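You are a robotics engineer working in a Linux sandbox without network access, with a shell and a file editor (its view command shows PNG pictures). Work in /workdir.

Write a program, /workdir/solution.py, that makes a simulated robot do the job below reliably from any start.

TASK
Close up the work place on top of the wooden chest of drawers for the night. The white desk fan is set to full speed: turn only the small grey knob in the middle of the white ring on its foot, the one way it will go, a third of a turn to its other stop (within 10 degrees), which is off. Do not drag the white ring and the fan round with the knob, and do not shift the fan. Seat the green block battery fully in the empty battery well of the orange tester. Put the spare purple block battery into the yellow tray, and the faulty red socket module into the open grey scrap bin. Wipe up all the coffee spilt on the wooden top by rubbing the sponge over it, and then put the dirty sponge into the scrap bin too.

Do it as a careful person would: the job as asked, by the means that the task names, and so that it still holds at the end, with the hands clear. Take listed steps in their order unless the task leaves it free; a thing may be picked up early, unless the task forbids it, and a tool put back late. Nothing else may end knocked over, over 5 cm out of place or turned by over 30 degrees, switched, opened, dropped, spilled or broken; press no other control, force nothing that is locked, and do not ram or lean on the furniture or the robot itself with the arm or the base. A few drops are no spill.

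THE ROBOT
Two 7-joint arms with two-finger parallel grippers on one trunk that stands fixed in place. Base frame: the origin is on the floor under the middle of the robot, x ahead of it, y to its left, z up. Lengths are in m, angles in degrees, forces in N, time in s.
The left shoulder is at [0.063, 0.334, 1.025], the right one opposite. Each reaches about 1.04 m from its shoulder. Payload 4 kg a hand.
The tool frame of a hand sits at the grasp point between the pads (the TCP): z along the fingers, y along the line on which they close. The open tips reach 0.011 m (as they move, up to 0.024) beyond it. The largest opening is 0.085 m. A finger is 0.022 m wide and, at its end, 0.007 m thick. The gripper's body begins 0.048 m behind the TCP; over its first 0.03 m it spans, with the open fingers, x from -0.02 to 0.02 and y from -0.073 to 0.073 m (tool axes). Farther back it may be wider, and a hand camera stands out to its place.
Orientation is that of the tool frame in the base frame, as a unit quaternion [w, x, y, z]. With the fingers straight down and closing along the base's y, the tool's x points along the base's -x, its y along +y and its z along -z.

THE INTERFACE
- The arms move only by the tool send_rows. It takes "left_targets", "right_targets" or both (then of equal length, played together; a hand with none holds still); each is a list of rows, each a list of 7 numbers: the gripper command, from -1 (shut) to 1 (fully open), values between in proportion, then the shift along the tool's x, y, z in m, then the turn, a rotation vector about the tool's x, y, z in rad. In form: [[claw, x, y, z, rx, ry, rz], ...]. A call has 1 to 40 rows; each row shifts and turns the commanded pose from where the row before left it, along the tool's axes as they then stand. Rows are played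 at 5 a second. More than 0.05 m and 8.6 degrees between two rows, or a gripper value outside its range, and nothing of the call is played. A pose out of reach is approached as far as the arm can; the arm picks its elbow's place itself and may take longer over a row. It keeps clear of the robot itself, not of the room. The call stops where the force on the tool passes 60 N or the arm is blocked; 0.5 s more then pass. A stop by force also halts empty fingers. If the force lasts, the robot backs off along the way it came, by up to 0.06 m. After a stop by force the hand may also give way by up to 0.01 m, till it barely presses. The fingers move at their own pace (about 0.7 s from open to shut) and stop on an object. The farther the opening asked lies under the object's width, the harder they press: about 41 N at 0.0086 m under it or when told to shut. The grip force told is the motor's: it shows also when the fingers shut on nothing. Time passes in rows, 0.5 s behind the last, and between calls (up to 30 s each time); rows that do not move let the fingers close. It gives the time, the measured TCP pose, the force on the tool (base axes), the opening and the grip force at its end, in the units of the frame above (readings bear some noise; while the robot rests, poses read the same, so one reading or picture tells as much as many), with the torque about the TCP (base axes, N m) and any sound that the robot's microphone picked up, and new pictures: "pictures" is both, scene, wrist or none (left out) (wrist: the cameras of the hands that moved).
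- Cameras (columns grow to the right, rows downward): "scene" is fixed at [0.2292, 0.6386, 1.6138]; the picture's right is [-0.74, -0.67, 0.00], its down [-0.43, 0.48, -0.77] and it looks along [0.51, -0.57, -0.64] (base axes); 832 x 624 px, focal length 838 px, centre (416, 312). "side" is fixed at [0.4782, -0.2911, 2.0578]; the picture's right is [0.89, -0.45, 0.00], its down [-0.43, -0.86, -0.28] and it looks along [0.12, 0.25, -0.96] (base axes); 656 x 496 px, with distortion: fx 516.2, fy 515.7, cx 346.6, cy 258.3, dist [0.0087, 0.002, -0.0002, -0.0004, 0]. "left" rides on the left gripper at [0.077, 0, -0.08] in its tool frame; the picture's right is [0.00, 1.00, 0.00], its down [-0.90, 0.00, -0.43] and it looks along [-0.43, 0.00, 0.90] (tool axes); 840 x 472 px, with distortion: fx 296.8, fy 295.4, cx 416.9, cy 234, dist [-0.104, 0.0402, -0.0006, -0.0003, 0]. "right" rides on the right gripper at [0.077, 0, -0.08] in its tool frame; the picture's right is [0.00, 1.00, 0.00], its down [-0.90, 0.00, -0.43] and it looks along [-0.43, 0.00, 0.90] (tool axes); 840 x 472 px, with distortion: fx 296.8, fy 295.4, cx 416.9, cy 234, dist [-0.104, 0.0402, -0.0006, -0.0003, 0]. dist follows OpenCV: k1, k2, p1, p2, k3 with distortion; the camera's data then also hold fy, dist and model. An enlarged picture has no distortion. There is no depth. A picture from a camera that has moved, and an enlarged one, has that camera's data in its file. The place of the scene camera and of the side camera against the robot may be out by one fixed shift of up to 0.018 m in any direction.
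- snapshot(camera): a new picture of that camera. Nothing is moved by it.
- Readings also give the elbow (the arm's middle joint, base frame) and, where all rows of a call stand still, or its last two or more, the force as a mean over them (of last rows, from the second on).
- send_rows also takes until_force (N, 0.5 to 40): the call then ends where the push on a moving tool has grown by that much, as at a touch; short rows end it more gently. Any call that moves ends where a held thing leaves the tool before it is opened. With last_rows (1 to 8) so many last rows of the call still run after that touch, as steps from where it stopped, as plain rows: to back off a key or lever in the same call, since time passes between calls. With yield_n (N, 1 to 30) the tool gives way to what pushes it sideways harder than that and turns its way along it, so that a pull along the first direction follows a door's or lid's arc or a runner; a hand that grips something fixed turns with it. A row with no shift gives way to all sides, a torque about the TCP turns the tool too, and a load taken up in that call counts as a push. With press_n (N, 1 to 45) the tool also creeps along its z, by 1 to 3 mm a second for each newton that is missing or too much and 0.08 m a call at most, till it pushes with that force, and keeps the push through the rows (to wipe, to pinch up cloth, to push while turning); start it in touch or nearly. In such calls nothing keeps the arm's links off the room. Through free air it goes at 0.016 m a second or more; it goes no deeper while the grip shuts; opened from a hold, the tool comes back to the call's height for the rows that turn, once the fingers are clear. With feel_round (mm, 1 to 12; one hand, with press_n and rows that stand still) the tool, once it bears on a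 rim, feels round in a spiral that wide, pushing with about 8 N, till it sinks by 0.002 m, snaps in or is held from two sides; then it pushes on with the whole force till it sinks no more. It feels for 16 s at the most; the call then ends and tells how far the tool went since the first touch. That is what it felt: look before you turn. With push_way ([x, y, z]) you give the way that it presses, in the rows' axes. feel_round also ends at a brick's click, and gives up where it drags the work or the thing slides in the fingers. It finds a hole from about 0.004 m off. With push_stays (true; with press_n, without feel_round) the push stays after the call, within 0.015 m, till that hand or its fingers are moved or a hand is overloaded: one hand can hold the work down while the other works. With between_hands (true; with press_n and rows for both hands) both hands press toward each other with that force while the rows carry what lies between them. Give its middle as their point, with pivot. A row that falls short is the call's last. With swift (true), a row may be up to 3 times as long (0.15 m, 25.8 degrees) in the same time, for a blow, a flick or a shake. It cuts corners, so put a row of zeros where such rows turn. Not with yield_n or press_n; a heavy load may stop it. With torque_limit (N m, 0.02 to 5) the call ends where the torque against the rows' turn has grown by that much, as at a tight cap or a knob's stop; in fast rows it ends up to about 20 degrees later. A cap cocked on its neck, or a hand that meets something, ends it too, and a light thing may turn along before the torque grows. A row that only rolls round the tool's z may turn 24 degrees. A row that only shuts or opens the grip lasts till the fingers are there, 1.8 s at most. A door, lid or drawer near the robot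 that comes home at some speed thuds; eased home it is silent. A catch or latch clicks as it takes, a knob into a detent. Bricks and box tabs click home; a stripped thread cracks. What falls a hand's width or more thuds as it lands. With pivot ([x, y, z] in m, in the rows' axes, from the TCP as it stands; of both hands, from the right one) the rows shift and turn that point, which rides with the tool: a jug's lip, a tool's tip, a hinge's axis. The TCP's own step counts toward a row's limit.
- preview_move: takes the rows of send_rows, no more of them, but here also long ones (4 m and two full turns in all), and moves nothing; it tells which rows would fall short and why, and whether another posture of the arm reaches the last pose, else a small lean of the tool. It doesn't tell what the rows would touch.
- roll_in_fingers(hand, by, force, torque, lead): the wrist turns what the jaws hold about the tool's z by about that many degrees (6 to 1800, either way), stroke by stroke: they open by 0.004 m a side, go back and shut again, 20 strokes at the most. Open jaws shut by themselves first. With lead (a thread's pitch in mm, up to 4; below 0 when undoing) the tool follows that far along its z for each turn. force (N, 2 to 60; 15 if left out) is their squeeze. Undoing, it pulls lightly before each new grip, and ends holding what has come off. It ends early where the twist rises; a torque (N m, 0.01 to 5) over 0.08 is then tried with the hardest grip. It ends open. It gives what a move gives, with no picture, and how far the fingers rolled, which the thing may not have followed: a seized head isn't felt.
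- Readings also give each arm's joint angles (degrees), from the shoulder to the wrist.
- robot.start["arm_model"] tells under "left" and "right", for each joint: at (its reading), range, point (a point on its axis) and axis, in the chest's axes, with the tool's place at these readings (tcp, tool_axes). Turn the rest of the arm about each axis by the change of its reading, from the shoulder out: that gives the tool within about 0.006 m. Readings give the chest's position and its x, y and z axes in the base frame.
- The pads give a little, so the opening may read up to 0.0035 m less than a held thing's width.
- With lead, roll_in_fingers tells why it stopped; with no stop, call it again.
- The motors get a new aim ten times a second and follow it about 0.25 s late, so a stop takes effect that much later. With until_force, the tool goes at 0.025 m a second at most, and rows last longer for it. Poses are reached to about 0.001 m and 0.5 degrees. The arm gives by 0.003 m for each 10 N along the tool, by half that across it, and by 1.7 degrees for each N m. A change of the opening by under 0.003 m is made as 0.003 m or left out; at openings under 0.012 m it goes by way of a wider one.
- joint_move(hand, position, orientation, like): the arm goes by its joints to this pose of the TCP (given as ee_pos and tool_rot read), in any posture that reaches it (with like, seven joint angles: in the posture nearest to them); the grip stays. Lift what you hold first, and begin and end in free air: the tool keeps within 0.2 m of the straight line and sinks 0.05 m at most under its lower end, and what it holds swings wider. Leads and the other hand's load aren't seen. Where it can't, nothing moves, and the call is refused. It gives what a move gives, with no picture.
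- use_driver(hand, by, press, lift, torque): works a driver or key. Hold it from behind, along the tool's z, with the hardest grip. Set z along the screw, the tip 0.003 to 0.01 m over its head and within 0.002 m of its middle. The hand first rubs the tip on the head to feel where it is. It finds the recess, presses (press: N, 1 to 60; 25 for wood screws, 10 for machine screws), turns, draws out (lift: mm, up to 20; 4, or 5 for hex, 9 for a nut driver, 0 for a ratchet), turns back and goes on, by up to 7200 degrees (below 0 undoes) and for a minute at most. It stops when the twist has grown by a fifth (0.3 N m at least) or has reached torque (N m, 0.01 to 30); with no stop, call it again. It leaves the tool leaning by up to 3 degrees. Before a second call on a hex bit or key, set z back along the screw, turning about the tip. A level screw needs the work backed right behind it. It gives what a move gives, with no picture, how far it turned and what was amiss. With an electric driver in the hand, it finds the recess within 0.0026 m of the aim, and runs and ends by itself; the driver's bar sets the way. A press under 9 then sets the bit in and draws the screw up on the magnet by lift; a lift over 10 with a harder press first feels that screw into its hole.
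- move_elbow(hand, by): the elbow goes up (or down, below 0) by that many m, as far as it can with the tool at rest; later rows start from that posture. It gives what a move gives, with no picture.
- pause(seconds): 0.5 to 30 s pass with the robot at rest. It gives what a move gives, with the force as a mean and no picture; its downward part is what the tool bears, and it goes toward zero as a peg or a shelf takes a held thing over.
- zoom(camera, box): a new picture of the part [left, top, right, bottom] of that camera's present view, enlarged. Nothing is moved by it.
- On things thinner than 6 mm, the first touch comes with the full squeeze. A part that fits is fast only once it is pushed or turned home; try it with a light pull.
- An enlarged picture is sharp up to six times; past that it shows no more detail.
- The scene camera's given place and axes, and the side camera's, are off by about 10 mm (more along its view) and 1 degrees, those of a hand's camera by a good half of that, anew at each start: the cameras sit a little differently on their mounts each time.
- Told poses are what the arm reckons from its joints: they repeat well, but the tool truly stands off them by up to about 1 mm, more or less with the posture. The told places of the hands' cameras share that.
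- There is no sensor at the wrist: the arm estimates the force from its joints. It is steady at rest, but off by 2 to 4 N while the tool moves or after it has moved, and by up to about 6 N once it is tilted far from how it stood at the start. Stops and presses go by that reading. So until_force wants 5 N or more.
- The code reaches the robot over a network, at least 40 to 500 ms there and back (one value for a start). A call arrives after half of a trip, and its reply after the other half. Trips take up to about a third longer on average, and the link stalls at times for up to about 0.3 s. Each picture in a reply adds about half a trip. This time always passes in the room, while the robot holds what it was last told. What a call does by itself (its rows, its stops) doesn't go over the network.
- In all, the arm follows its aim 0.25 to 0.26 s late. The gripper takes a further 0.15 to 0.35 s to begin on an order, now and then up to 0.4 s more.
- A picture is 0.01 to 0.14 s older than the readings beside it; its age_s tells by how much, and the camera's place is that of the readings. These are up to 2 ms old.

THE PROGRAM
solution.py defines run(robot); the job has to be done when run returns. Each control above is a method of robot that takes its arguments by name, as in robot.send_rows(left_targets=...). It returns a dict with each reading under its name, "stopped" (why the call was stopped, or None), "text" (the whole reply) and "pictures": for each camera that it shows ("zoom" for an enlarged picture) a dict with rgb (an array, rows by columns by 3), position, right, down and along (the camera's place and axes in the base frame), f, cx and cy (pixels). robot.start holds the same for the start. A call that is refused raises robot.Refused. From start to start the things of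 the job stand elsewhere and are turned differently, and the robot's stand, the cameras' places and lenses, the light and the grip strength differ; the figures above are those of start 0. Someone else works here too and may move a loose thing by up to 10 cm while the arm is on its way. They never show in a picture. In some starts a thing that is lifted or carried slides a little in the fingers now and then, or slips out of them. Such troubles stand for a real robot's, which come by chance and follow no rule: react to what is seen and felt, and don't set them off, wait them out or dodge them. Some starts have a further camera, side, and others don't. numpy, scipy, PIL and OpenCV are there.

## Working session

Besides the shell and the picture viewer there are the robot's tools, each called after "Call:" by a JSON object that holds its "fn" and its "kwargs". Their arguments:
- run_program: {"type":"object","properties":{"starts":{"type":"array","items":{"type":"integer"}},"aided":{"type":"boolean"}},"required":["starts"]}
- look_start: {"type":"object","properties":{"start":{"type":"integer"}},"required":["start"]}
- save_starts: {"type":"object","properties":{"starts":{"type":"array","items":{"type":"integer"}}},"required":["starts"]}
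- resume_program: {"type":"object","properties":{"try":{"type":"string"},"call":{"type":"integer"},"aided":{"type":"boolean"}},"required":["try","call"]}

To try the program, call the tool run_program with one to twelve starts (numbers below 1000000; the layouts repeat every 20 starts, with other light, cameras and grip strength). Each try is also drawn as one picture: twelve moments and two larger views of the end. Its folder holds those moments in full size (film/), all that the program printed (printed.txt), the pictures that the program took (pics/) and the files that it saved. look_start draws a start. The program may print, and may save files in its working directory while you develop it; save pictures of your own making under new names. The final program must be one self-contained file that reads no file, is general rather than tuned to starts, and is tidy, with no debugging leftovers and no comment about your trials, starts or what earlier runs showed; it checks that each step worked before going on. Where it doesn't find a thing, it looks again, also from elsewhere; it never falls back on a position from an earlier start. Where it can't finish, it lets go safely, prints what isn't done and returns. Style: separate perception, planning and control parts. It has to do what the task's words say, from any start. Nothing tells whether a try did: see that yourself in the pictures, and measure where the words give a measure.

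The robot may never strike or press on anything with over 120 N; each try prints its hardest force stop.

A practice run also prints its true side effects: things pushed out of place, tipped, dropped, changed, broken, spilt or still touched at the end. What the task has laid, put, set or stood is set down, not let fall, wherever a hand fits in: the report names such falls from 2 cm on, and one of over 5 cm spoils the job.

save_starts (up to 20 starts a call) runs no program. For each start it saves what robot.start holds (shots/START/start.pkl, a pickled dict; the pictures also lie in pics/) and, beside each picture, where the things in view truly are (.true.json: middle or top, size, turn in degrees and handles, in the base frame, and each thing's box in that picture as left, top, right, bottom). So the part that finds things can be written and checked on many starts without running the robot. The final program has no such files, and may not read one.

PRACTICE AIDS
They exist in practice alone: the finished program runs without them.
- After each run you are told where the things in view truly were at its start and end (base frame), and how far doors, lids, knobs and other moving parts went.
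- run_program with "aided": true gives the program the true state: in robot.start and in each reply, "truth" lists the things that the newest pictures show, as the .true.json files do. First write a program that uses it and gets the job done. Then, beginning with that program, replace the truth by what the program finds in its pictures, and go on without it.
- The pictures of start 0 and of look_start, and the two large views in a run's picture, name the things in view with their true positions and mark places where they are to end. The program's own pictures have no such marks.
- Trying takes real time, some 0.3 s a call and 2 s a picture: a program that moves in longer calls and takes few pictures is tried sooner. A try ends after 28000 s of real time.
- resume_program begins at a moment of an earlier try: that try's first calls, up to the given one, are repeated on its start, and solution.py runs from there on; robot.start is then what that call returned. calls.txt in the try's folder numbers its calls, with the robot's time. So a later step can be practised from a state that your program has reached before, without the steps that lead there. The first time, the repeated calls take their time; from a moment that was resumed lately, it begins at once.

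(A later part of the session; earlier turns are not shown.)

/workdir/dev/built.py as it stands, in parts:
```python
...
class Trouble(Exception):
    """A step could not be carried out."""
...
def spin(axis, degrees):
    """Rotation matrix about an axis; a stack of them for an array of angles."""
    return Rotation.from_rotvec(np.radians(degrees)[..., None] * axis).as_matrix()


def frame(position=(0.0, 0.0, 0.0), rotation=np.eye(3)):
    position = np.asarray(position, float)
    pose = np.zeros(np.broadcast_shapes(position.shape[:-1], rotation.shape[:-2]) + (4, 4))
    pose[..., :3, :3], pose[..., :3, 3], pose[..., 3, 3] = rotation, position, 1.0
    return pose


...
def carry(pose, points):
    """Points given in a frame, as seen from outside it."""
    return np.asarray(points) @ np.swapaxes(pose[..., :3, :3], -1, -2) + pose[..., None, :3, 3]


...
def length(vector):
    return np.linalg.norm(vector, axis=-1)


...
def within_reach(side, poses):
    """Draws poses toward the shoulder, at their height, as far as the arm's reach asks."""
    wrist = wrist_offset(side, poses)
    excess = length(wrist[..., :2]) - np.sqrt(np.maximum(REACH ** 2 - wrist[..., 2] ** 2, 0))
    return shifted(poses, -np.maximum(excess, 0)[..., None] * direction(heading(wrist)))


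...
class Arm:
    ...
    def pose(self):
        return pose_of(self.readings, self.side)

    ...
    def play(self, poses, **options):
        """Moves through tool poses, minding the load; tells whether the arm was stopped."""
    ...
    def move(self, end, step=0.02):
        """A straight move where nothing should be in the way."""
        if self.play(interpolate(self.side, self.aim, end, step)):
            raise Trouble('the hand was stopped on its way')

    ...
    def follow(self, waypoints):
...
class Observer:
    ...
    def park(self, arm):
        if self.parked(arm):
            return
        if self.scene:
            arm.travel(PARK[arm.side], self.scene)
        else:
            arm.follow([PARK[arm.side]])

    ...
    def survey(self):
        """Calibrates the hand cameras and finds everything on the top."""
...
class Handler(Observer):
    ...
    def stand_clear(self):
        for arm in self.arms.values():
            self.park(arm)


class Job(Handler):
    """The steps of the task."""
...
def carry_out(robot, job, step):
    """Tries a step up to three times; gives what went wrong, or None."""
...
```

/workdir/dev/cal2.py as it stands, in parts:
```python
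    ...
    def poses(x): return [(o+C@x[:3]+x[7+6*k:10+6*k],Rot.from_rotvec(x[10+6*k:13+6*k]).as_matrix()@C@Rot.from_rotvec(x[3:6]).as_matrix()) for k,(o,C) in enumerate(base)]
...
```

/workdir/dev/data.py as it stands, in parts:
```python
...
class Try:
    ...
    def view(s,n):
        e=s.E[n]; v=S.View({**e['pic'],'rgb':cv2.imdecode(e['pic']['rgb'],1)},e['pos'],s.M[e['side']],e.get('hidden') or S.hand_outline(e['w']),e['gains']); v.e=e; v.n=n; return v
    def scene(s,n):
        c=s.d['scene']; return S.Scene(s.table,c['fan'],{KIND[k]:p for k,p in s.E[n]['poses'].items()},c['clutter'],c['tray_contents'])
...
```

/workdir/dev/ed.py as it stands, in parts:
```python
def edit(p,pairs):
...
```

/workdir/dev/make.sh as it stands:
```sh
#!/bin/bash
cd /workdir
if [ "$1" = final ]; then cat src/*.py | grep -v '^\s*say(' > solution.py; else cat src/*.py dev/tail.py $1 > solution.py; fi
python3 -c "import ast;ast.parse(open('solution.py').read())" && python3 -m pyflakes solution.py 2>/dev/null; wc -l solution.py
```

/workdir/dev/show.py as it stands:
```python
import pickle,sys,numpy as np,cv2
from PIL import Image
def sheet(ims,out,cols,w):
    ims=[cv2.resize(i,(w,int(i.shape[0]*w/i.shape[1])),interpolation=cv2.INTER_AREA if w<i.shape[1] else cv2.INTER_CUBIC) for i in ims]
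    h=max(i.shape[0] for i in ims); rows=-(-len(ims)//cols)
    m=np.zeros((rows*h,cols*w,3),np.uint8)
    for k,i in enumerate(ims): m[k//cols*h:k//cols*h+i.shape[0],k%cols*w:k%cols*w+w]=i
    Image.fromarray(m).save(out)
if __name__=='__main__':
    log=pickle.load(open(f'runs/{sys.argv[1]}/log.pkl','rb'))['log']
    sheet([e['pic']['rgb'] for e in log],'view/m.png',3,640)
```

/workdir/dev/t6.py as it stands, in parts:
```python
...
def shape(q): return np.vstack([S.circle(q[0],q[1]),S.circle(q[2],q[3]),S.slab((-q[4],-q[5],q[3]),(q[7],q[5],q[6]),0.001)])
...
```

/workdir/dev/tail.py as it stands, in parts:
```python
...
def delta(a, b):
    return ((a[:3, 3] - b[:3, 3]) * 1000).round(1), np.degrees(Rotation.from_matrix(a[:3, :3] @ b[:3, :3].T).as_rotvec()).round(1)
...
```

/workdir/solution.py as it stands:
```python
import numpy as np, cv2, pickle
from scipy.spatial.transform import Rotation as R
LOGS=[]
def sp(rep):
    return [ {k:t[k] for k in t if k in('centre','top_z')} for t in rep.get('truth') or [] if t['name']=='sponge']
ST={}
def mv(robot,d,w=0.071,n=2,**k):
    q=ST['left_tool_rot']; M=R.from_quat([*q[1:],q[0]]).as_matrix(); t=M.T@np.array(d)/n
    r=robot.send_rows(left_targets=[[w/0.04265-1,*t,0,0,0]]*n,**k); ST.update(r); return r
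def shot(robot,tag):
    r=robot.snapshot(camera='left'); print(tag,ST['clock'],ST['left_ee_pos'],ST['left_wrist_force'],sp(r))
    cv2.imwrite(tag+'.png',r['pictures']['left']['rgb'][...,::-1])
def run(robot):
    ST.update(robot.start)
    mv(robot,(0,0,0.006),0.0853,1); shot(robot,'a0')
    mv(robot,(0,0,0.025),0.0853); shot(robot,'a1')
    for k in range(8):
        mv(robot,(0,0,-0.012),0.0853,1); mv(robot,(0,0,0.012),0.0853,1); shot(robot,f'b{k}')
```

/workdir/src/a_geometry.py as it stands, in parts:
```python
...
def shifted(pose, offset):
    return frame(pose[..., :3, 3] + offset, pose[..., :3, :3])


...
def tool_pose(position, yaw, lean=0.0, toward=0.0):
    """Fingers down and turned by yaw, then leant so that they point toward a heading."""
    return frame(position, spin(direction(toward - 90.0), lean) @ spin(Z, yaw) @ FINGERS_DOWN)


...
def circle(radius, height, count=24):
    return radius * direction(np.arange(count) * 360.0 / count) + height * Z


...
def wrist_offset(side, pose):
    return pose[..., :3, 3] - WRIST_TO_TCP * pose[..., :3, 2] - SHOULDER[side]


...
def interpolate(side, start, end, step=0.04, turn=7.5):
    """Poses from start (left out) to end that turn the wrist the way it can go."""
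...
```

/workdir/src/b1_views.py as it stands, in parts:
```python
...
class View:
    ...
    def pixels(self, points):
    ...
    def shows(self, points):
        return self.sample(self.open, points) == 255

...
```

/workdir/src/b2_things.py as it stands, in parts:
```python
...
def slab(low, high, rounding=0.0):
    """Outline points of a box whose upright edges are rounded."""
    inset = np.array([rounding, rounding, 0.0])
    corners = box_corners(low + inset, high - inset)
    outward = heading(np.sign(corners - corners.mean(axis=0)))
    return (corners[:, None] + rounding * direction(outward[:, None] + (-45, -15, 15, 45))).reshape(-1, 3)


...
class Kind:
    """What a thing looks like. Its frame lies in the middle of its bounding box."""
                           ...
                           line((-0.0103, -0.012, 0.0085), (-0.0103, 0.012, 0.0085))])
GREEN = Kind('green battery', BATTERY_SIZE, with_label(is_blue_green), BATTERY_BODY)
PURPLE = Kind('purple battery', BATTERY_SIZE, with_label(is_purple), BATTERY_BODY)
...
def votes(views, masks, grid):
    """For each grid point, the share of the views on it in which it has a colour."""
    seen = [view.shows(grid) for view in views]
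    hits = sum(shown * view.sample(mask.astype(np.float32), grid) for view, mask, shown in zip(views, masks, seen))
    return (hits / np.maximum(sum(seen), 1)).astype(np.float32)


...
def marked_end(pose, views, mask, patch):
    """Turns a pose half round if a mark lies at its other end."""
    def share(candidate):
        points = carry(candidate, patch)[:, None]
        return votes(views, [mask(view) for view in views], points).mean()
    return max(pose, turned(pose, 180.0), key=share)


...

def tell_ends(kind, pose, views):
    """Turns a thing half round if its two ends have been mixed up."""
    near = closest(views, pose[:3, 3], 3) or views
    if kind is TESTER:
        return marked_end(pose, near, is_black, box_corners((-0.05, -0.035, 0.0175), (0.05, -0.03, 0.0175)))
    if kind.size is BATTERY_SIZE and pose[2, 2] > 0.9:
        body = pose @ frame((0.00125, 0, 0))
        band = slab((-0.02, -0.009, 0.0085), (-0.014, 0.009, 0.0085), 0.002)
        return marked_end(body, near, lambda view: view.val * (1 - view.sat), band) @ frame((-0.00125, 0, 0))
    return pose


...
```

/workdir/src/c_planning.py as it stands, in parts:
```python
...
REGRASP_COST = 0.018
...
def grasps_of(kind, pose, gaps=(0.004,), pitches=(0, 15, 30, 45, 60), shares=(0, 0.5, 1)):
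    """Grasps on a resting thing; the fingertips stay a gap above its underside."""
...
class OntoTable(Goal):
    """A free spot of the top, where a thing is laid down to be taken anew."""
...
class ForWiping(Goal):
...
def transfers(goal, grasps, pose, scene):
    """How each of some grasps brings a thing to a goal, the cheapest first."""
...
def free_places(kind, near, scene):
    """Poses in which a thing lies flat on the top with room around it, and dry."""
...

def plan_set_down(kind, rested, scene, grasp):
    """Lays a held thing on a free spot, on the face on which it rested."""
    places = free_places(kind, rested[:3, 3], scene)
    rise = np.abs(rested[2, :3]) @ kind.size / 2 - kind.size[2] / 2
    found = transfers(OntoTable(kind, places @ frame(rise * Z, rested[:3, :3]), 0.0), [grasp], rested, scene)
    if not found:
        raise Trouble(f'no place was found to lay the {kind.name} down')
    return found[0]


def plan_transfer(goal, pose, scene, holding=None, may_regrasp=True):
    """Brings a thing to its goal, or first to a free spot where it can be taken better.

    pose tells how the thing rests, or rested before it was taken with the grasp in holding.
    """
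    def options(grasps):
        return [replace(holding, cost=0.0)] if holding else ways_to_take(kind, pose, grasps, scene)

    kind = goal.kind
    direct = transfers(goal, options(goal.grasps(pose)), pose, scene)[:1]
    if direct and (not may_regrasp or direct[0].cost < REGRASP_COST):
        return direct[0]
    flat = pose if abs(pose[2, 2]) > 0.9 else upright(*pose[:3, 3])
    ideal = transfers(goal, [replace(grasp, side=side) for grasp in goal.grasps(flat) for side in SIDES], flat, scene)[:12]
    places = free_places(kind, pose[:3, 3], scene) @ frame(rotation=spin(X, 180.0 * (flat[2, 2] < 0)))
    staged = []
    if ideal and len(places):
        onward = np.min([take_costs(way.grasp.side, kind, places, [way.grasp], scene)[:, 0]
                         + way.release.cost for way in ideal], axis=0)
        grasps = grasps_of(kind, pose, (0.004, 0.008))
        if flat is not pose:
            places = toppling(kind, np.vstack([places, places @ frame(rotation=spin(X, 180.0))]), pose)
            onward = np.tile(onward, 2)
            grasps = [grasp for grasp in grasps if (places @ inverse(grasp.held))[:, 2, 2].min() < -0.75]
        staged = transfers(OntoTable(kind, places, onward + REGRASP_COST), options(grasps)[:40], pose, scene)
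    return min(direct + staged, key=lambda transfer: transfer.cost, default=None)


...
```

```bash
cd /workdir/dev; python3 - <<'E'
from ed import edit
edit('src/b2_things.py',[('''def tell_ends(kind, pose, views):
    """Turns a thing half round if its two ends have been mixed up."""
''','''def labelled_side(pose, views):
    """Turns a battery that stands on its long edge half round if its label is on its other side."""
    def evidence(candidate):
        band = carry(candidate, BATTERY_BAND)
        facing = [view for view in views if view.shows(band).all()
                  and (view.eye - band[0]) @ candidate[:3, 2] > 0.3 * length(view.eye - band[0])]
        white = [(view.sat < 0.25) & (view.val > 0.25) for view in facing]
        return votes(facing, white, band[:, None]).mean() if facing else 0.3
    return max([pose] + [pose @ frame(rotation=spin(axis, 180.0)) for axis in (X, Y, Z)], key=evidence)


def tell_ends(kind, pose, views):
    """Turns a thing half round if its two ends have been mixed up."""
'''),
('''        band = slab((-0.02, -0.009, 0.0085), (-0.014, 0.009, 0.0085), 0.002)
        return marked_end(body, near, lambda view: view.val * (1 - view.sat), band) @ frame((-0.00125, 0, 0))
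    return pose
''','''        return marked_end(body, near, lambda view: view.val * (1 - view.sat), BATTERY_BAND) @ frame((-0.00125, 0, 0))
    return labelled_side(pose, near) if kind is GREEN and abs(pose[2, 1]) > 0.9 else pose
'''),
('''GREEN = Kind(''','''BATTERY_BAND = slab((-0.02, -0.009, 0.0085), (-0.014, 0.009, 0.0085), 0.002)
GREEN = Kind(''')])
edit('src/c_planning.py',[
(('''def plan_set_down(''','''def plan_transfer('''),'''def set_downs(kind, rested, scene, grasps):
    """Transfers that lay a thing on a free spot, on the face on which it rested."""
    places = free_places(kind, rested[:3, 3], scene)
    rise = np.abs(rested[2, :3]) @ kind.size / 2 - kind.size[2] / 2
    return transfers(OntoTable(kind, places @ frame(rise * Z, rested[:3, :3]), 0.0), grasps, rested, scene)


def plan_set_down(kind, rested, scene, grasp):
    found = set_downs(kind, rested, scene, [grasp])
    if not found:
        raise Trouble(f'no place was found to lay the {kind.name} down')
    return found[0]


'''),
('''            onward = np.tile(onward, 2)
''','''            onward = np.concatenate([onward, onward + REGRASP_COST])
'''),
('''    return min(direct + staged, key=lambda transfer: transfer.cost, default=None)
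''','''    found = direct + staged or set_downs(kind, pose, scene, options(grasps_of(kind, pose))[:10])
    return min(found, key=lambda transfer: transfer.cost, default=None)
''')])
E
sed -n '/^def set_downs/,/^# ---- Touching/p' ../src/c_planning.py; cat ed.py; cat e6.py; sed -n 58,68p ../runs/014_start170/calls.txt;  grep -E "^\[[0-9]+\|(6[0-7])\]" ../runs/014_start170/log.txt | cut -c1-170
```

```text
def set_downs(kind, rested, scene, grasps):
    """Transfers that lay a thing on a free spot, on the face on which it rested."""
    places = free_places(kind, rested[:3, 3], scene)
    rise = np.abs(rested[2, :3]) @ kind.size / 2 - kind.size[2] / 2
    return transfers(OntoTable(kind, places @ frame(rise * Z, rested[:3, :3]), 0.0), grasps, rested, scene)


def plan_set_down(kind, rested, scene, grasp):
    found = set_downs(kind, rested, scene, [grasp])
    if not found:
        raise Trouble(f'no place was found to lay the {kind.name} down')
    return found[0]


def plan_transfer(goal, pose, scene, holding=None, may_regrasp=True):
    """Brings a thing to its goal, or first to a free spot where it can be taken better.

    pose tells how the thing rests, or rested before it was taken with the grasp in holding.
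    """
    def options(grasps):
        return [replace(holding, cost=0.0)] if holding else ways_to_take(kind, pose, grasps, scene)

    kind = goal.kind
    direct = transfers(goal, options(goal.grasps(pose)), pose, scene)[:1]
    if direct and (not may_regrasp or direct[0].cost < REGRASP_COST):
        return direct[0]
    flat = pose if abs(pose[2, 2]) > 0.9 else upright(*pose[:3, 3])
    ideal = transfers(goal, [replace(grasp, side=side) for grasp in goal.grasps(flat) for side in SIDES], flat, scene)[:12]
    places = free_places(kind, pose[:3, 3], scene) @ frame(rotation=spin(X, 180.0 * (flat[2, 2] < 0)))
    staged = []
    if ideal and len(places):
        onward = np.min([take_costs(way.grasp.side, kind, places, [way.grasp], scene)[:, 0]
                         + way.release.cost for way in ideal], axis=0)
        grasps = grasps_of(kind, pose, (0.004, 0.008))
        if flat is not pose:
            places = toppling(kind, np.vstack([places, places @ frame(rotation=spin(X, 180.0))]), pose)
            onward = np.concatenate([onward, onward + REGRASP_COST])
            grasps = [grasp for grasp in grasps if (places @ inverse(grasp.held))[:, 2, 2].min() < -0.75]
        staged = transfers(OntoTable(kind, places, onward + REGRASP_COST), options(grasps)[:40], pose, scene)
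    found = direct + staged or set_downs(kind, pose, scene, options(grasps_of(kind, pose))[:10])
    return min(found, key=lambda transfer: transfer.cost, default=None)


# ---- Touching and turning ----
def edit(p,pairs):
    p='/workdir/'+p; s=open(p).read()
    for a,b in pairs:
        if isinstance(a,tuple):
            i=s.index(a[0]); j=s.index(a[1],i+1) if a[1] else len(s); s=s[:i]+b+s[j:]
        else:
            assert a in s,(p,a); s=s.replace(a,b)
    open(p,'w').write(s)
def run(robot):
    b=Bot(robot); S=robot.start; h='left'
    b.claw[h]=claw_of(0.045)
    r=grip(b,h,0.038)
    r=go(b,h,[0.66,0.27,0.90],180,pictures='wrist')
    for z in (0.880,0.875,0.872,0.869,0.866):
        r=go(b,h,[0.66,0.27,z],180,step=0.004); say(thing(r,'sponge')['centre'],thing(r,'sponge')['top_z'])
    r=go(b,h,[0.66,0.12,0.866],180,step=0.015); say(thing(r,'sponge'))
    r=go(b,h,[0.66,0.27,0.866],180,step=0.015); say(thing(r,'sponge'))
    r=go(b,h,[0.66,0.27,0.95],180,pictures='both'); say(thing(r,'sponge'))
    r=go(b,h,[0.69,0.27,0.88],180)
    r=go(b,h,[0.69,0.27,0.866],180,step=0.004)
    r=go(b,h,[0.69,0.09,0.866],180,step=0.015); say(thing(r,'sponge'))
    r=go(b,h,[0.69,0.27,0.866],180,step=0.015); say(thing(r,'sponge'))
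    r=go(b,h,[0.66,0.27,0.95],180,pictures='both'); say(thing(r,'sponge'))
    say(r['text'])
58 122.0 s send_rows
59 122.1 s snapshot
60 122.3 s zoom
61 123.6 s send_rows
62 125.0 s send_rows
63 126.4 s send_rows
64 127.2 s send_rows
65 127.3 s snapshot
66 128.8 s send_rows
67 132.3 s send_rows
68 132.4 s snapshot
[124|61]    . send r 3 [0.6318 0.0118 0.8868] [  33   61   -2   35    8   87 -117] [-2.6, -1.0, -1.3] 0.026 39.1 
[125|62]    . send r 4 [0.6312 0.0155 0.9162] [  34   61   -2   29    8   92 -116] [-1.8, 0.8, -0.6] 0.026 38.9 
[126|63]    . send r 17 [0.6422 0.     0.9522] [  32   60   -2   26    8   96 -105] [-1.3, -0.8, -0.9] 0.0177 0.0 STOP stopped in row 5 (right hand): the held thing left 
[127|64]    . send r 1 [ 0.6423 -0.0002  0.9519] [  32   60   -2   26    8   96 -105] [0.2, 0.4, -0.9] 0.0177 0.1 
[127|65] SLIP green battery {'centre': [0.606, 0.029, 0.853], 'yaw': 106.0, 'tilt': 90, 'foot_top_z': [0.84, 0.866]}
[129|66]    . send r 1 [ 0.6423 -0.0002  0.9519] [  32   60   -2   26    8   96 -105] [0.3, 0.3, -0.9] 0.0364 0.0 
[132|67]    . send r 14 [0.6132 0.007  0.9971] [ 28  53 -14  33  12  95 -42] [-2.5, 0.8, -0.2] 0.0364 0.1 
```

```bash
cd /workdir/dev; cat > x_side.py <<'E'

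def _run(robot):
    job = Job(robot)
    job.survey()
    job.tumbled.add(GREEN); job.scene.poses.pop(GREEN, None); job.last_seen[GREEN] = np.array([0.62, 0.01, 0.85])
    job.scene.clutter = [c for c in job.scene.clutter if length(c[0][:2, 3] - (0.606, 0.029)) > 0.04]
    print(carry_out(robot, job, job.seat_battery))
    job.stand_clear()
E
./make.sh dev/x_side.py; grep -n "self.lens" ../src/*.py; (python3 t25.py 0 1 2 3 4 5 6 7 8 9 10 11 12 13 14 15 16 17 18 19 > /tmp/t25.txt 2>&1 &) ; cat t25.py
```

```text
2484 solution.py
../src/d_control.py:20:        self.lens = self.view_of(robot.start['pictures'][side])
from t8 import *
def run(s,kinds=(S.MODULE,S.SPONGE)):
    sc=scene_of(s); o=[]
    for k in (S.GREEN,S.PURPLE): del sc.poses[k]
    for kind in kinds:
        t0=time.time(); goal=S.IntoBin(kind); t=S.plan_transfer(goal,sc.poses[kind],sc); x=''
        if t and t.goal is not goal:
            sc.poses[kind]=t.release.pose@t.grasp.held; x='*'+t.grasp.side[0]+' '; t=S.plan_transfer(goal,sc.poses[kind],sc,None,False)
        b=sc.poses[S.BIN]
        if t:
            P=t.release.pose@t.grasp.held; x+=desc(t)+f" tilt{np.degrees(np.arccos(abs(P[2,2]))):.0f} span{S.length(S.wrist_offset(t.grasp.side,t.release.pose))*1000:.0f} wind{S.winding(t.grasp.side,t.release.pose):.0f} tcp{((t.release.pose-b)[:3,3]*1000).round()}"
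        o.append(x+f' {time.time()-t0:.0f}s'); del sc.poses[kind]
    print(s,b[:2,3].round(3),round(S.heading(b[:,0])),' | '.join(o),flush=True)
if __name__=='__main__':
    for s in map(int,sys.argv[1:]): run(s)
```

Call:
{"fn": "resume_program", "kwargs": {"try": "014_start170", "call": 67, "aided": true}}

```text
start 170: the program crashed; ended at 132 s after 0 calls; force stops 0; side effects: sponge was laid on the spill, not wiped over it; picture: runs/019_start170/film.png
truly, at the start (base frame, m): desk fan speed dial middle [0.747, -0.413, 0.887], turned to 120.0 degrees (shut 0.0, open 120.0); block battery middle [0.633, 0.011, 0.848], turned 98.0 degrees; battery well top [0.731, -0.115, 0.86], turned 180.0 degrees; block battery middle [0.616, -0.376, 0.848], turned -53.0 degrees; parts tray middle [0.89, -0.07, 0.848], turned -90.0 degrees; socket module middle [0.812, 0.146, 0.849], turned -151.0 degrees; scrap bin middle [0.93, 0.21, 0.902], turned 180.0 degrees; sponge middle [0.643, 0.263, 0.856]
truly, at the end (base frame, m): desk fan speed dial middle [0.747, -0.413, 0.887], turned to 0.1 degrees (shut 0.0, open 120.0); block battery middle [0.606, 0.029, 0.853], turned 106.0 degrees; battery well top [0.731, -0.115, 0.86], turned 180.0 degrees; block battery middle [0.616, -0.376, 0.848], turned -53.0 degrees; parts tray middle [0.89, -0.07, 0.848], turned -90.0 degrees; socket module middle [0.812, 0.146, 0.849], turned -151.0 degrees; scrap bin middle [0.93, 0.21, 0.902], turned 180.0 degrees; sponge middle [0.643, 0.263, 0.856]; tester switch middle [0.674, -0.074, 0.881], slid to 0.0 (shut 0.0, open 0.016); continuity tester middle [0.7, -0.09, 0.861], turned 180.0 degrees; kitchen scale tare button middle [0.634, 0.415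, 0.859], slid to -0.0 (shut 0.0, open 0.002); box screw middle [0.884, -0.069, 0.844], turned -161.0 degrees; kitchen scale middle [0.72, 0.47, 0.849], turned -90.0 degrees
truly, parts that move: desk fan speed dial turns from 0 (shut) to 120 (open) degrees: 120 at the start, 0.1 to 120 on the way, 0.1 at the end; desk fan vanes turns from 0 (shut) to 180 (open) degrees: 104481 at the start, 104481 to 443687 on the way, 443687 at the end; tester switch slides from 0 (shut) to 16 (open) mm: 0 at the start, 0 to 0 on the way, 0 at the end; kitchen scale tare button slides from 0 (shut) to 2 (open) mm: -0 at the start, -0 to -0 on the way, -0 at the end; top left drawer unit drawer slides from 0 (shut) to 353 (open) mm: 0 at the start, 0 to 0 on the way, 0 at the end; top right drawer unit drawer slides from 0 (shut) to 353 (open) mm: 0 at the start, 0 to 0 on the way, 0 at the end
in __init__
    super().__init__(robot)
    ~~~~~~~~~~~~~~~~^^^^^^^
  File "solution.py", line 1993, in __init__
    super().__init__(robot)
    ~~~~~~~~~~~~~~~~^^^^^^^
  File "solution.py", line 1843, in __init__
    self.arms = {side: Arm(robot, side, readings) for side in SIDES}
                       ~~~^^^^^^^^^^^^^^^^^^^^^^^
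  File "solution.py", line 1695, in __init__
    self.mount = Mount(robot.start, side)
                 ~~~~~^^^^^^^^^^^^^^^^^^^
  File "solution.py", line 200, in __init__
    picture = start['pictures'][side]
              ~~~~~~~~~~~~~~~~~^^^^^^
KeyError: 'right'

Traceback (most recent call last):
  File "solution.py", line 2474, in run
    j = NOW['job']; sc = j.scene; say('real', round(time.time() - t0), 'cpu', round(time.process_time() - c0))
                         ^^^^^^^
AttributeError: 'Job' object has no attribute 'scene'
```

```bash
cd /workdir; cat /tmp/t25.txt; cat dev/L.sh; grep -v '   \. ' runs/019_start170/log.txt | sed 's/array//g' | cut -c1-190
```

```text
0 [0.868 0.187] -162 l w22 p0 L30 c7 f7 tilt30 span715 wind262 tcp[ 34. -20. -27.] 1s | l w60 p15 L30 c14 f14 tilt25 span719 wind210 tcp[ 26.   2. -17.] 1s
1 [0.865 0.096] 105 l w22 p30 L32 c5 f4 tilt10 span700 wind168 tcp[ 12.  -9. -26.] 2s | l w60 p30 L37 c11 f14 tilt25 span704 wind257 tcp[ 22.   2. -17.] 1s
2 [0.916 0.137] 4 l w22 p30 L36 c46 f29 tilt63 span726 wind32 tcp[18. -5.  7.] 2s | l w60 p0 L41 c48 f31 tilt41 span709 wind22 tcp[21.  6. 19.] 2s
3 [0.917 0.126] 179 *r l w22 p30 L37 c52 f32 tilt65 span724 wind26 tcp[18. 14. 10.] 2s | l w60 p45 L45 c49 f31 tilt90 span700 wind28 tcp[ 6.  3. 36.] 2s
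4 [0.865 0.145] -98 l w22 p30 L32 c5 f4 tilt12 span698 wind236 tcp[  9.  17. -26.] 1s | l w60 p15 L26 c8 f12 tilt21 span702 wind233 tcp[ -3.   2. -19.] 1s
5 [0.85  0.251] -25 l w22 p30 L29 c4 f2 tilt1 span696 wind213 tcp[ 19. -14. -27.] 2s | l w60 p15 L21 c10 f9 tilt8 span717 wind162 tcp[ 18. -18. -20.] 1s
6 [0.956 0.163] 177 *r l w22 p30 L39 c78 f44 tilt69 span726 wind178 tcp[-1. 19. 23.] 1s | l w60 p15 L45 c51 f33 tilt60 span702 wind185 tcp[ 2. 14. 31.] 2s
7 [0.903 0.165] -170 l w22 p15 L32 c41 f27 tilt25 span722 wind34 tcp[ 8.  8. -4.] 2s | l w60 p0 L33 c45 f30 tilt33 span715 wind22 tcp[12. 17.  5.] 2s
8 [0.868 0.157] -81 l w45 p30 L29 c15 f6 tilt10 span700 wind156 tcp[ 13.  -9. -25.] 0s | l w60 p30 L37 c9 f12 tilt23 span695 wind254 tcp[ 21.   4. -19.] 1s
9 [0.828 0.271] -176 l w22 p30 L30 c4 f2 tilt0 span695 wind134 tcp[ 26. -31. -27.] 2s | l w60 p15 L19 c7 f5 tilt4 span707 wind189 tcp[ 23.  11. -24.] 1s
10 [0.93 0.21] 180 l w22 p30 L37 c54 f33 tilt65 span725 wind24 tcp[18. -6. 11.] 2s | l w60 p15 L46 c50 f33 tilt61 span700 wind32 tcp[ 8. 16. 31.] 2s
11 [0.88  0.132] 174 l w22 p30 L27 c26 f19 tilt55 span725 wind26 tcp[ 8.  2. -2.] 3s | l w60 p60 L26 c40 f25 tilt34 span715 wind189 tcp[-15.   1.   7.] 2s
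12 [0.92  0.144] 0 *r l w22 p30 L36 c52 f32 tilt65 span725 wind29 tcp[17. 23. 11.] 2s | l w60 p15 L41 c49 f32 tilt56 span693 wind186 tcp[ 5. 21. 29.] 2s
13 [0.868 0.231] -6 l w22 p15 L27 c9 f8 tilt27 span724 wind231 tcp[ 24. -17. -23.] 1s | l w60 p15 L29 c14 f15 tilt14 span717 wind184 tcp[ 37. -17.  -8.] 1s
14 [0.95  0.277] -11 l w22 p30 L34 c66 f38 tilt63 span725 wind175 tcp[-14. -17.  17.] 1s | l w60 p15 L45 c52 f33 tilt60 span710 wind335 tcp[  8. -25.  31.] 2s
15 [0.849 0.175] -13 l w22 p15 L23 c7 f5 tilt18 span720 wind228 tcp[ 23. -16. -25.] 2s | l w60 p15 L27 c12 f12 tilt12 span714 wind180 tcp[ 37.  -6. -12.] 1s
16 [0.892 0.216] 3 *r l w22 p30 L29 c30 f21 tilt58 span726 wind31 tcp[  9. -15.   1.] 2s | l w60 p0 L34 c36 f26 tilt34 span718 wind189 tcp[36. 10. 11.] 2s
17 [0.884 0.142] -173 l w22 p15 L27 c22 f18 tilt40 span724 wind34 tcp[ 6. 21. -5.] 2s | l w60 p15 L37 c36 f24 tilt27 span726 wind192 tcp[ 38. -16.   0.] 3s
18 [0.815 0.131] 1 l w45 p30 L22 c15 f4 tilt8 span708 wind181 tcp[ 31.   6. -26.] 1s | l w60 p15 L20 c9 f8 tilt7 span711 wind191 tcp[ 23.   2. -21.] 1s
19 [0.908 0.217] -5 l w22 p45 L26 c63 f31 tilt19 span724 wind181 tcp[-12.  26.   7.] 1s | l w60 p0 L39 c46 f30 tilt39 span692 wind22 tcp[17. 18. 17.] 2s
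#!/bin/bash
# L.sh run [from-pattern] : log without plain moves
f=$(ls -d /workdir/runs/*$1 | tail -1)/log.txt
awk -v p="${2:-.}" -v q="${3:-ZZZZ}" '$0~p{on=1} $0~q{on=0} on' $f | grep -E -v '^\S+ +\. ' | sed 's/array//g; s/np.float64//g; s/  */ /g' | cut -c1-${W:-220}
[0|0] Traceback (most recent call last):
  File "solution.py", line 2472, in run
    try: _run(NOW['robot'])
         ~~~~^^^^^^^^^^^^^^
  File "solution.py", line 2479, in _run
    job = Job(robot)
  File "solution.py", line 2467, in _jinit
    def _jinit(s, robot): NOW['job'] = s; _Job(s, robot)
                                          ~~~~^^^^^^^^^^
  File "solution.py", line 2203, in __init__
    super().__init__(robot)
    ~~~~~~~~~~~~~~~~^^^^^^^
  File "solution.py", line 1993, in __init__
    super().__init__(robot)
    ~~~~~~~~~~~~~~~~^^^^^^^
  File "solution.py", line 1843, in __init__
    self.arms = {side: Arm(robot, side, readings) for side in SIDES}
                       ~~~^^^^^^^^^^^^^^^^^^^^^^^
  File "solution.py", line 1695, in __init__
    self.mount = Mount(robot.start, side)
                 ~~~~~^^^^^^^^^^^^^^^^^^^
  File "solution.py", line 200, in __init__
    picture = start['pictures'][side]
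              ~~~~~~~~~~~~~~~~~^^^^^^
KeyError: 'right'
```

```bash
cd /workdir; for s in 166 170 171 173 176 179; do W=190 dev/L.sh $s 'put the red' 'wipe up' | grep -E "plan|release|after" ; done; grep -n "REACH" src/a_geometry.py; sed -n '/^def wrist_offset/,/^def winding/p' src/a_geometry.py; cat > dev/x_res.py <<'E'

_run0 = run
def run(robot):
    robot.start['pictures'] = {h: robot.snapshot(camera=h)['pictures'][h] for h in SIDES}
    _run0(robot)
E
cat dev/x_side.py dev/x_res.py > dev/x_tmp.py; dev/make.sh dev/x_tmp.py
```

```text
[217|139] plan red module OntoTable right w45 p15 sk0 L15 c84 f0 at [0.68 0.023 0.872]
[236|154] release True (([0.1, 0.4, 0.3]), ([-0.1, 0.3, 0.1])) fall 0 {'centre': [0.685, 0.025, 0.851], 'yaw': 100.0, 'tilt': 0, 'foot_top_z': [0.841, 0.861]}
[239|157] after {'centre': [0.685, 0.025, 0.849], 'yaw': 100.0, 'tilt': 0, 'foot_top_z': [0.84, 0.859]}
[239|157] plan red module IntoBin left w22 p30 sk0 L41 c55 f33 at [0.964 0.185 0.914]
[278|177] release False (([-0.7, -2.3, 9.1]), ([-0.5, 0.2, -0.2])) fall 33 {'centre': [0.977, 0.183, 0.896], 'yaw': -2.0, 'tilt': 71, 'foot_top_z': [0.872, 0.921]}
[281|179] after {'centre': [0.946, 0.19, 1.011], 'yaw': -2.0, 'tilt': 71, 'foot_top_z': [0.987, 1.035]}
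[281|179] plan on IntoBin left w22 p30 sk0 L41 c41 f30 at [0.962 0.169 0.913]
[294|185] release True (([-0.6, -0.1, 10.2]), ([ 0.6, 0.5, -0.1])) fall 30 {'centre': [0.974, 0.165, 0.897], 'yaw': 7.0, 'tilt': 70, 'foot_top_z': [0.871, 0.922]}
[299|188] after {'centre': [0.966, 0.153, 0.866], 'yaw': 172.0, 'tilt': 90, 'foot_top_z': [0.844, 0.889]}
[218|124] plan red module IntoBin left w22 p45 sk0 L24 c15 f14 at [0.873 0.149 0.892]
[262|140] release True (([-2.1, 2.5, 8. ]), ([ 0.1, 0.4, -0.2])) fall 14 {'centre': [0.882, 0.148, 0.873], 'yaw': -9.0, 'tilt': 22, 'foot_top_z': [0.856, 0.891]}
[267|143] after {'centre': [0.876, 0.15, 0.853], 'yaw': -9.0, 'tilt': 0, 'foot_top_z': [0.844, 0.863]}
[207|111] plan red module IntoBin left w22 p30 sk0 L20 c10 f12 at [0.857 0.229 0.887]
[245|128] release True (([-0.3, -0.8, 10.6]), ([-0.2, 0.3, -0.3])) fall 12 {'centre': [0.861, 0.227, 0.875], 'yaw': 176.0, 'tilt': 11, 'foot_top_z': [0.861, 0.889]}
[251|131] after {'centre': [0.859, 0.227, 0.853], 'yaw': 172.0, 'tilt': 0, 'foot_top_z': [0.844, 0.863]}
[189|115] plan red module OntoTable right w22 p45 sk0 L45 c37 f0 at [0.6 0.151 0.869]
[206|126] plan red module OntoTable right w22 p45 sk0 L45 c42 f0 at [0.601 0.145 0.869]
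[231|142] release True (([0.3, 0.6, 0.7]), ([ 0. , -0.1, -0.3])) fall 0 {'centre': [0.598, 0.165, 0.849], 'yaw': 100.0, 'tilt': 0, 'foot_top_z': [0.84, 0.859]}
[234|145] after {'centre': [0.598, 0.165, 0.849], 'yaw': 100.0, 'tilt': 0, 'foot_top_z': [0.84, 0.859]}
[234|145] plan red module IntoBin left w22 p30 sk0 L23 c14 f15 at [0.882 0.227 0.89 ]
[272|164] release True (([-0.4, -1.6, -2.2]), ([-0.1, 0. , 0. ])) fall 15 {'centre': [0.888, 0.225, 0.866], 'yaw': 2.0, 'tilt': 8, 'foot_top_z': [0.853, 0.879]}
[276|167] after {'centre': [0.887, 0.228, 0.853], 'yaw': -4.0, 'tilt': 0, 'foot_top_z': [0.844, 0.863]}
[178|112] plan red module IntoBin left w22 p45 sk12 L27 c34 f16 at [0.906 0.246 0.895]
[212|129] release True (([-1.6, 1.1, 9.6]), ([-0.2, 0.2, -0. ])) fall 16 {'centre': [0.924, 0.246, 0.877], 'yaw': 172.0, 'tilt': 18, 'foot_top_z': [0.861, 0.894]}
[217|132] after {'centre': [0.915, 0.247, 0.853], 'yaw': 168.0, 'tilt': 0, 'foot_top_z': [0.844, 0.863]}
137:REACH = 0.726
def wrist_offset(side, pose):
    return pose[..., :3, 3] - WRIST_TO_TCP * pose[..., :3, 2] - SHOULDER[side]


def elbow_offset(side, pose):
    """The elbow at its highest, from the shoulder."""
    wrist = wrist_offset(side, pose)
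    span = length(wrist)[..., None]
    along = wrist / span
    up = Z - along[..., 2:] * along
    cosine = np.clip((UPPER_ARM ** 2 + span ** 2 - FOREARM ** 2) / (2 * UPPER_ARM * span), -1, 1)
    return UPPER_ARM * (cosine * along + np.sqrt(1 - cosine ** 2) * up / length(up)[..., None])


def winding(side, pose):
2489 solution.py
```

Call:
{"fn": "resume_program", "kwargs": {"try": "014_start170", "call": 67, "aided": true}}

```text
start 170: the program ran to its end; ended at 264 s after 98 calls; force stops 0; side effects: sponge was laid on the spill, not wiped over it; picture: runs/020_start170/film.png
truly, at the start (base frame, m): desk fan speed dial middle [0.747, -0.413, 0.887], turned to 120.0 degrees (shut 0.0, open 120.0); block battery middle [0.633, 0.011, 0.848], turned 98.0 degrees; battery well top [0.731, -0.115, 0.86], turned 180.0 degrees; block battery middle [0.616, -0.376, 0.848], turned -53.0 degrees; parts tray middle [0.89, -0.07, 0.848], turned -90.0 degrees; socket module middle [0.812, 0.146, 0.849], turned -151.0 degrees; scrap bin middle [0.93, 0.21, 0.902], turned 180.0 degrees; sponge middle [0.643, 0.263, 0.856]
truly, at the end (base frame, m): desk fan speed dial middle [0.747, -0.413, 0.887], turned to 0.1 degrees (shut 0.0, open 120.0); block battery middle [0.728, -0.116, 0.868], turned 180.0 degrees; battery well top [0.728, -0.116, 0.86], turned 179.0 degrees; block battery middle [0.616, -0.376, 0.848], turned -53.0 degrees; parts tray middle [0.89, -0.07, 0.848], turned -90.0 degrees; socket module middle [0.812, 0.146, 0.849], turned -151.0 degrees; scrap bin middle [0.93, 0.21, 0.902], turned 180.0 degrees; sponge middle [0.643, 0.263, 0.856]; desk fan vanes middle [0.774, -0.421, 1.105], turned to 443686.9 degrees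 (shut 0.0, open 180.0); kitchen scale tare button middle [0.634, 0.415, 0.859], slid to -0.0 (shut 0.0, open 0.002); kitchen scale middle [0.72, 0.47, 0.849], turned -90.0 degrees; desk fan middle [0.815, -0.432, 1.039], turned -105.0 degrees; tester switch middle [0.672, -0.074, 0.881], slid to 0.0 (shut 0.0, open 0.016)
truly, parts that move: desk fan speed dial turns from 0 (shut) to 120 (open) degrees: 120 at the start, 0.1 to 120 on the way, 0.1 at the end; tester switch slides from 0 (shut) to 16 (open) mm: 0 at the start, 0 to 0 on the way, 0 at the end; brass terminal screw turns from 0 (shut) to 720 (open) degrees: 0 at the start, 0 to 0 on the way, 0 at the end; kitchen scale tare button slides from 0 (shut) to 2 (open) mm: -0 at the start, -0 to -0 on the way, -0 at the end; silver terminal screw turns from 0 (shut) to 720 (open) degrees: 0 at the start, 0 to 0 on the way, 0 at the end; desk fan vanes turns from 0 (shut) to 180 (open) degrees: 443687 at the start, 443687 to 443687 on the way, 443687 at the end; top left drawer unit drawer slides from 0 (shut) to 353 (open) mm: 0 at the start, 0 to 0 on the way, 0 at the end; top right drawer unit drawer slides from 0 (shut) to 353 (open) mm: 0 at the start, 0 to 0 on the way, 0 at the end
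None
```

```bash
cd /workdir; W=190 dev/L.sh 020_start170
```

```text
[173|22] survey scrap bin ('err', ([-1.6, -0.8, 0.6]), -0.3, 'tilt', 0)
[173|22] survey tester ('err', ([ 0.5, -0.1, -3.4]), 0.0, 'tilt', 0)
[173|22] survey tray ('err', ([ 0.6, -0.5, 0.1]), 0.2, 'tilt', 0)
[173|22] survey sponge ('err', ([ 0.7, -1.3, 0.1]), 0.5, 'tilt', None)
[173|22] survey red module ('err', ([ 1.1, -1. , 0.6]), 0.7, 'tilt', 0)
[173|22] survey purple battery ('err', ([0.1, 0.6, 0.6]), 0.5, 'tilt', 0)
[173|22] survey green battery ('err', ([ -16.6, -113.9, 0.6]), -47.7, 'tilt', 0)
[182|24] search green battery 1 ('err', ([-3.1, 1.6, 0.1]), 3.4, 'tilt', 90)
[184|26] search green battery 2 ('err', ([-1.7, 0.9, 0.1]), 5.2, 'tilt', 90)
[184|26] plan green battery OntoTable right w48 p75 sk0 L65 c31 f0 at [ 0.652 -0.226 0.864]
[187|28] relocate green battery 0.7 (([ 0.1, -0.7, 0. ]), ([ 0. , 0. , -0.6]))
[187|28] seen green battery ('err', ([-1.6, 0.2, 0.1]), 4.6, 'tilt', 90)
[188|30] relocate green battery 1.0 (([ 0.4, -0.1, 0. ]), ([0., 0., 2.]))
[188|30] seen green battery ('err', ([-1.1, 0.1, 0.1]), 6.5, 'tilt', 90)
[191|32] relocate green battery 0.7 (([-0.1, -0.2, 0. ]), ([ 0. , 0. , -3.8]))
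[191|32] seen green battery ('err', ([-1.3, -0.1, 0.1]), 2.7, 'tilt', 90)
[191|32] MISSED green battery 0.0684
[193|35] relocate green battery 0.7 (([ 0. , -0.1, 0. ]), ([ 0. , -0. , 3.2]))
[193|35] seen green battery ('err', ([-1.2, -0.2, 0.1]), 5.9, 'tilt', 90)
[193|35] plan green battery OntoTable right w48 p75 sk0 L35 c31 f0 at [ 0.648 -0.268 0.87 ]
[195|37] relocate green battery 0.8 (([-0.3, 0.1, 0. ]), ([-0. , -0. , -1.7]))
[195|37] seen green battery ('err', ([-1.5, -0.1, 0.1]), 4.2, 'tilt', 90)
[196|39] relocate green battery 0.9 (([-0.3, -0.1, 0. ]), ([-0. , 0. , 3.7]))
[196|39] seen green battery ('err', ([-1.8, -0.2, 0.1]), 7.9, 'tilt', 90)
[198|41] relocate green battery 0.8 (([0.7, 0.4, 0. ]), ([ 0. , -0. , -3.3]))
[198|41] seen green battery ('err', ([-1. , 0.2, 0.1]), 4.6, 'tilt', 90)
[212|51] release True (([ 0.2, -0.5, 3.4]), ([-0.3, -0.1, -0.3])) fall 0 {'centre': [0.652, -0.278, 0.857], 'yaw': -165.0, 'tilt': 40, 'foot_top_z': [0.84, 0.874]}
[215|54] after {'centre': [0.648, -0.275, 0.848], 'yaw': -160.0, 'tilt': 0, 'foot_top_z': [0.84, 0.857]}
[215|54] plan green battery IntoWell right w26 p7 sk0 L7 c4 f0 at [ 0.729 -0.115 0.903]
[219|56] relocate green battery 1.6 (([-4.5, 3.4, 0. ]), ([ 0., -0., 0.]))
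[219|56] seen green battery ('err', ([ 1. , -0.2, 0.6]), 1.0, 'tilt', 0)
[221|58] relocate green battery 1.4 (([-0. , 0.2, 0. ]), ([-0. , 0. , -1.2]))
[221|58] seen green battery ('err', ([ 0.8, -0. , 0.6]), -0.5, 'tilt', 0)
[224|60] relocate green battery 0.6 (([ 0.9, -0.6, 0. ]), ([-0. , 0. , -2.5]))
[224|60] seen green battery ('err', ([ 0.8, -0.2, 0.6]), -0.7, 'tilt', 0)
[231|67] relocate tester 0.7 (([-1.5, -1.3, 0. ]), ([ 0. , 0. , -0.3]))
[231|67] seen tester ('err', ([ 1.2, -1.1, -3.4]), 0.3, 'tilt', 0)
[231|68] zoomed ('err', ([ 1.3, -0.7, -3.4]), -0.0, 'tilt', 0)
[231|70] find_held [-0.2 1.65 1.8 ] 0.32 0.96
[231|70] held (([-0.5, 0.6, 0.7]), 'tilt', 2, 2)
[241|80] find_held [-0.2 1.65 1.8 ] 0.32 0.96
[241|80] held (([-1.1, 0.3, 0.4]), 'tilt', 0, 1)
[241|80] well 0.0 (([-0.4, 0.2, -1.1]), ([-0.3, -0.4, -0.2])) [-9.3634 -9.2128 -9.044 -8.8935]
[241|81] release True (([-3.4, 0.2, -1.1]), ([-0.3, -0.4, -0.2])) fall 0 {'centre': [0.728, -0.116, 0.874], 'yaw': 180.0, 'tilt': 0, 'foot_top_z': [0.866, 0.883]}
[245|84] after {'centre': [0.728, -0.116, 0.868], 'yaw': 180.0, 'tilt': 0, 'foot_top_z': [0.86, 0.877]}
[258|93] probe [-0.2963 -0.5963] {'centre': [0.728, -0.116, 0.868], 'yaw': 180.0, 'tilt': 0, 'foot_top_z': [0.86, 0.877]}
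[264|96] real 272 cpu 11
```

```bash
cd /workdir; sed -n 128,140p src/a_geometry.py; cat > dev/x_tmp.py <<'E'

def _run(robot):
    job = Job(robot)
    arm = job.arms['left']; job.park(arm); job.park(job.arms['right'])
    for yaw in (180, 30):
        base = tool_pose((0.93, 0.17, 1.03), yaw - 10, 38, -10)
        arm.follow([within_reach('left', shifted(base, (-0.1, 0, 0)))])
        for span in (0.72, 0.726, 0.729, 0.731, 0.733, 0.735, 0.738):
            w = wrist_offset('left', base); p = shifted(base, w / length(w) * (span - length(w)))
            arm.play(interpolate('left', arm.aim, p, 0.01))
            print(yaw, span, round(length(wrist_offset('left', arm.pose)), 4), delta(arm.pose, p), arm.readings['left_joint angles'], arm.readings['left_wrist_force'], arm.readings['stopped'])
        arm.aim = arm.pose
        arm.move(shifted(arm.pose, (-0.1, 0, 0)))
E
dev/make.sh dev/x_tmp.py; cd dev; python3 - <<'E'
from data import *
T=Try('020_start170'); ns=sorted(T.E)[:8]; V=[T.view(n) for n in ns]
p=np.array([[0.606-0.0166,0.029-0.1139,0.8485]]); ims=[]
for v in V:
    if v.shows(p)[0]:
        q=v.pixels(p)[0].astype(int); x,y=np.clip(q,(80,60),(v.rgb.shape[1]-80,v.rgb.shape[0]-60)); im=v.rgb.copy(); cv2.circle(im,tuple(map(int,q)),2,(255,0,255),-1)
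        ims.append(cv2.resize(im[y-60:y+60,x-80:x+80],None,fx=2,fy=2,interpolation=cv2.INTER_CUBIC))
sheet(ims,'/workdir/view/m.png',4,320)
E
```

```text
    return (np.abs(carry(inverse(pose), points)[..., :2]) < np.array(size[:2]) / 2 + margin).all(axis=-1)


def circle(radius, height, count=24):
    return radius * direction(np.arange(count) * 360.0 / count) + height * Z


SHOULDER = {'left': np.array([0.06, 0.33, 1.0247]), 'right': np.array([0.06, -0.33, 1.0247])}
UPPER_ARM, FOREARM, WRIST_TO_TCP = 0.4208, 0.3143, 0.3095
REACH = 0.726


def fingertip(opening):
2489 solution.py
```

Call:
{"fn": "run_program", "kwargs": {"starts": [6], "aided": true}}

```text
start 6: the program ran to its end; ended at 44 s after 22 calls; force stops 0; side effects: sponge was laid on the spill, not wiped over it; picture: runs/021_start6/film.png
truly, at the start (base frame, m): desk fan speed dial middle [0.747, -0.413, 0.887], turned to 120.0 degrees (shut 0.0, open 120.0); block battery middle [0.615, -0.35, 0.848], turned 5.0 degrees; battery well top [0.731, -0.115, 0.86], turned 180.0 degrees; block battery middle [0.609, -0.237, 0.848], turned -55.0 degrees; parts tray middle [0.89, -0.07, 0.848], turned -90.0 degrees; socket module middle [0.758, -0.201, 0.849], turned 77.0 degrees; scrap bin middle [0.956, 0.163, 0.902], turned 177.0 degrees; sponge middle [0.664, 0.292, 0.856]
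truly, at the end (base frame, m): desk fan speed dial middle [0.747, -0.413, 0.887], turned to 120.0 degrees (shut 0.0, open 120.0); block battery middle [0.615, -0.35, 0.848], turned 5.0 degrees; battery well top [0.731, -0.115, 0.86], turned 180.0 degrees; block battery middle [0.609, -0.237, 0.848], turned -55.0 degrees; parts tray middle [0.89, -0.07, 0.848], turned -90.0 degrees; socket module middle [0.758, -0.201, 0.849], turned 77.0 degrees; scrap bin middle [0.956, 0.163, 0.902], turned 177.0 degrees; sponge middle [0.664, 0.292, 0.856]; desk fan vanes middle [0.775, -0.42, 1.105], turned to 260588.8 degrees (shut 0.0, open 180.0); box screw middle [0.884, -0.069, 0.844], turned -161.0 degrees; tester switch middle [0.674, -0.074, 0.881], slid to 0.0 (shut 0.0, open 0.016); continuity tester middle [0.7, -0.09, 0.861], turned 180.0 degrees; kitchen scale tare button middle [0.634, 0.415, 0.859], slid to -0.0 (shut 0.0, open 0.002); desk fan middle [0.815, -0.431, 1.039], turned -105.0 degrees; kitchen scale middle [0.72, 0.47, 0.849], turned -90.0 degrees; top left drawer unit drawer middle [0.747, 0.294, 0.675], slid to 0.0 (shut 0.0, open 0.353)
truly, parts that move: desk fan speed dial turns from 0 (shut) to 120 (open) degrees: 120 at the start, 120 to 120 on the way, 120 at the end; kitchen scale tare button slides from 0 (shut) to 2 (open) mm: -0 at the start, -0 to -0 on the way, -0 at the end; desk fan vanes turns from 0 (shut) to 180 (open) degrees: 130339 at the start, 130339 to 260589 on the way, 260589 at the end; tester switch slides from 0 (shut) to 16 (open) mm: 0 at the start, 0 to 0 on the way, 0 at the end; top left drawer unit drawer slides from 0 (shut) to 353 (open) mm: 0 at the start, 0 to 0 on the way, 0 at the end
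180 0.72 0.7199 (array([-0.3, -0.1, -0.3]), array([0. , 0. , 0.1])) [13.3, 60.0, 14.9, 24.4, -15.0, 58.4, 3.4] [1.7, -0.3, 0.2] None
180 0.726 0.7254 (array([-0. ,  0.7, -0.1]), array([-0.1, -0.1, -0.1])) [12.7, 62.0, 15.0, 19.5, -15.1, 61.0, 2.7] [3.1, -0.9, -1.1] None
180 0.729 0.7276 (array([-0.8,  0.3, -0.7]), array([-0.1, -0.1, -0.1])) [12.5, 62.9, 15.1, 17.2, -15.1, 62.3, 2.3] [0.6, 0.0, 0.9] None
180 0.731 0.7304 (array([-0.1,  0.1, -0.5]), array([-0.1, -0.1, -0.1])) [12.1, 64.3, 15.2, 13.9, -15.1, 64.2, 1.8] [1.2, -1.0, -0.4] None
180 0.733 0.7319 (array([-0.4,  0.6, -0.6]), array([-0.1, -0.1, -0.1])) [11.8, 65.3, 15.2, 11.5, -15.1, 65.5, 1.4] [1.9, -1.2, -0.7] None
180 0.735 0.7342 (array([-0.2,  0.3, -0.7]), array([-0.1, -0.1, -0.1])) [11.3, 67.3, 15.4, 6.8, -15.2, 68.1, 0.7] [1.7, 0.2, -2.3] None
180 0.738 0.735 (array([-1.7,  0.9, -0.5]), array([ 0. , -0.2,  0.1])) [10.7, 69.0, 16.4, 2.5, -16.1, 70.4, 0.0] [2.8, -1.5, 0.0] None
30 0.72 0.7191 (array([-0.9, -0.8,  0.7]), array([-0.1, -0.1, -0.2])) [6.7, 61.0, -20.6, 23.8, 21.4, 58.5, 144.4] [2.6, -0.8, 1.8] None
30 0.726 0.7246 (array([-0.9, -0.8,  0.8]), array([-0.1, -0.2, -0.2])) [7.5, 63.0, -20.6, 18.7, 21.2, 61.3, 145.5] [2.8, -0.3, 0.3] None
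30 0.729 0.7275 (array([-1. , -0.5,  0.8]), array([-0.1, -0.2, -0.2])) [7.9, 64.1, -20.6, 16.0, 21.1, 62.7, 146.2] [2.6, -0.3, -2.2] None
30 0.731 0.7296 (array([-0.9, -0.1,  1. ]), array([-0.1, -0.2, -0.2])) [8.3, 65.1, -20.6, 13.6, 21.0, 64.0, 146.7] [0.3, 1.5, -0.2] None
30 0.733 0.7312 (array([-1.3,  0. ,  1.1]), array([-0.1, -0.2, -0.2])) [8.6, 65.9, -20.6, 11.4, 21.0, 65.2, 147.2] [-1.1, -0.5, -1.5] None
30 0.735 0.7331 (array([-1.4,  0.3,  0.9]), array([-0.1, -0.2, -0.2])) [9.2, 67.3, -20.6, 8.0, 20.9, 67.0, 148.0] [2.1, 0.0, -0.1] None
30 0.738 0.7349 (array([-1.6,  0.4,  1.8]), array([-0.1, -0.4, -0. ])) [10.3, 70.0, -20.5, 1.1, 20.7, 70.6, 149.4] [2.4, 0.0, -0.4] None
```

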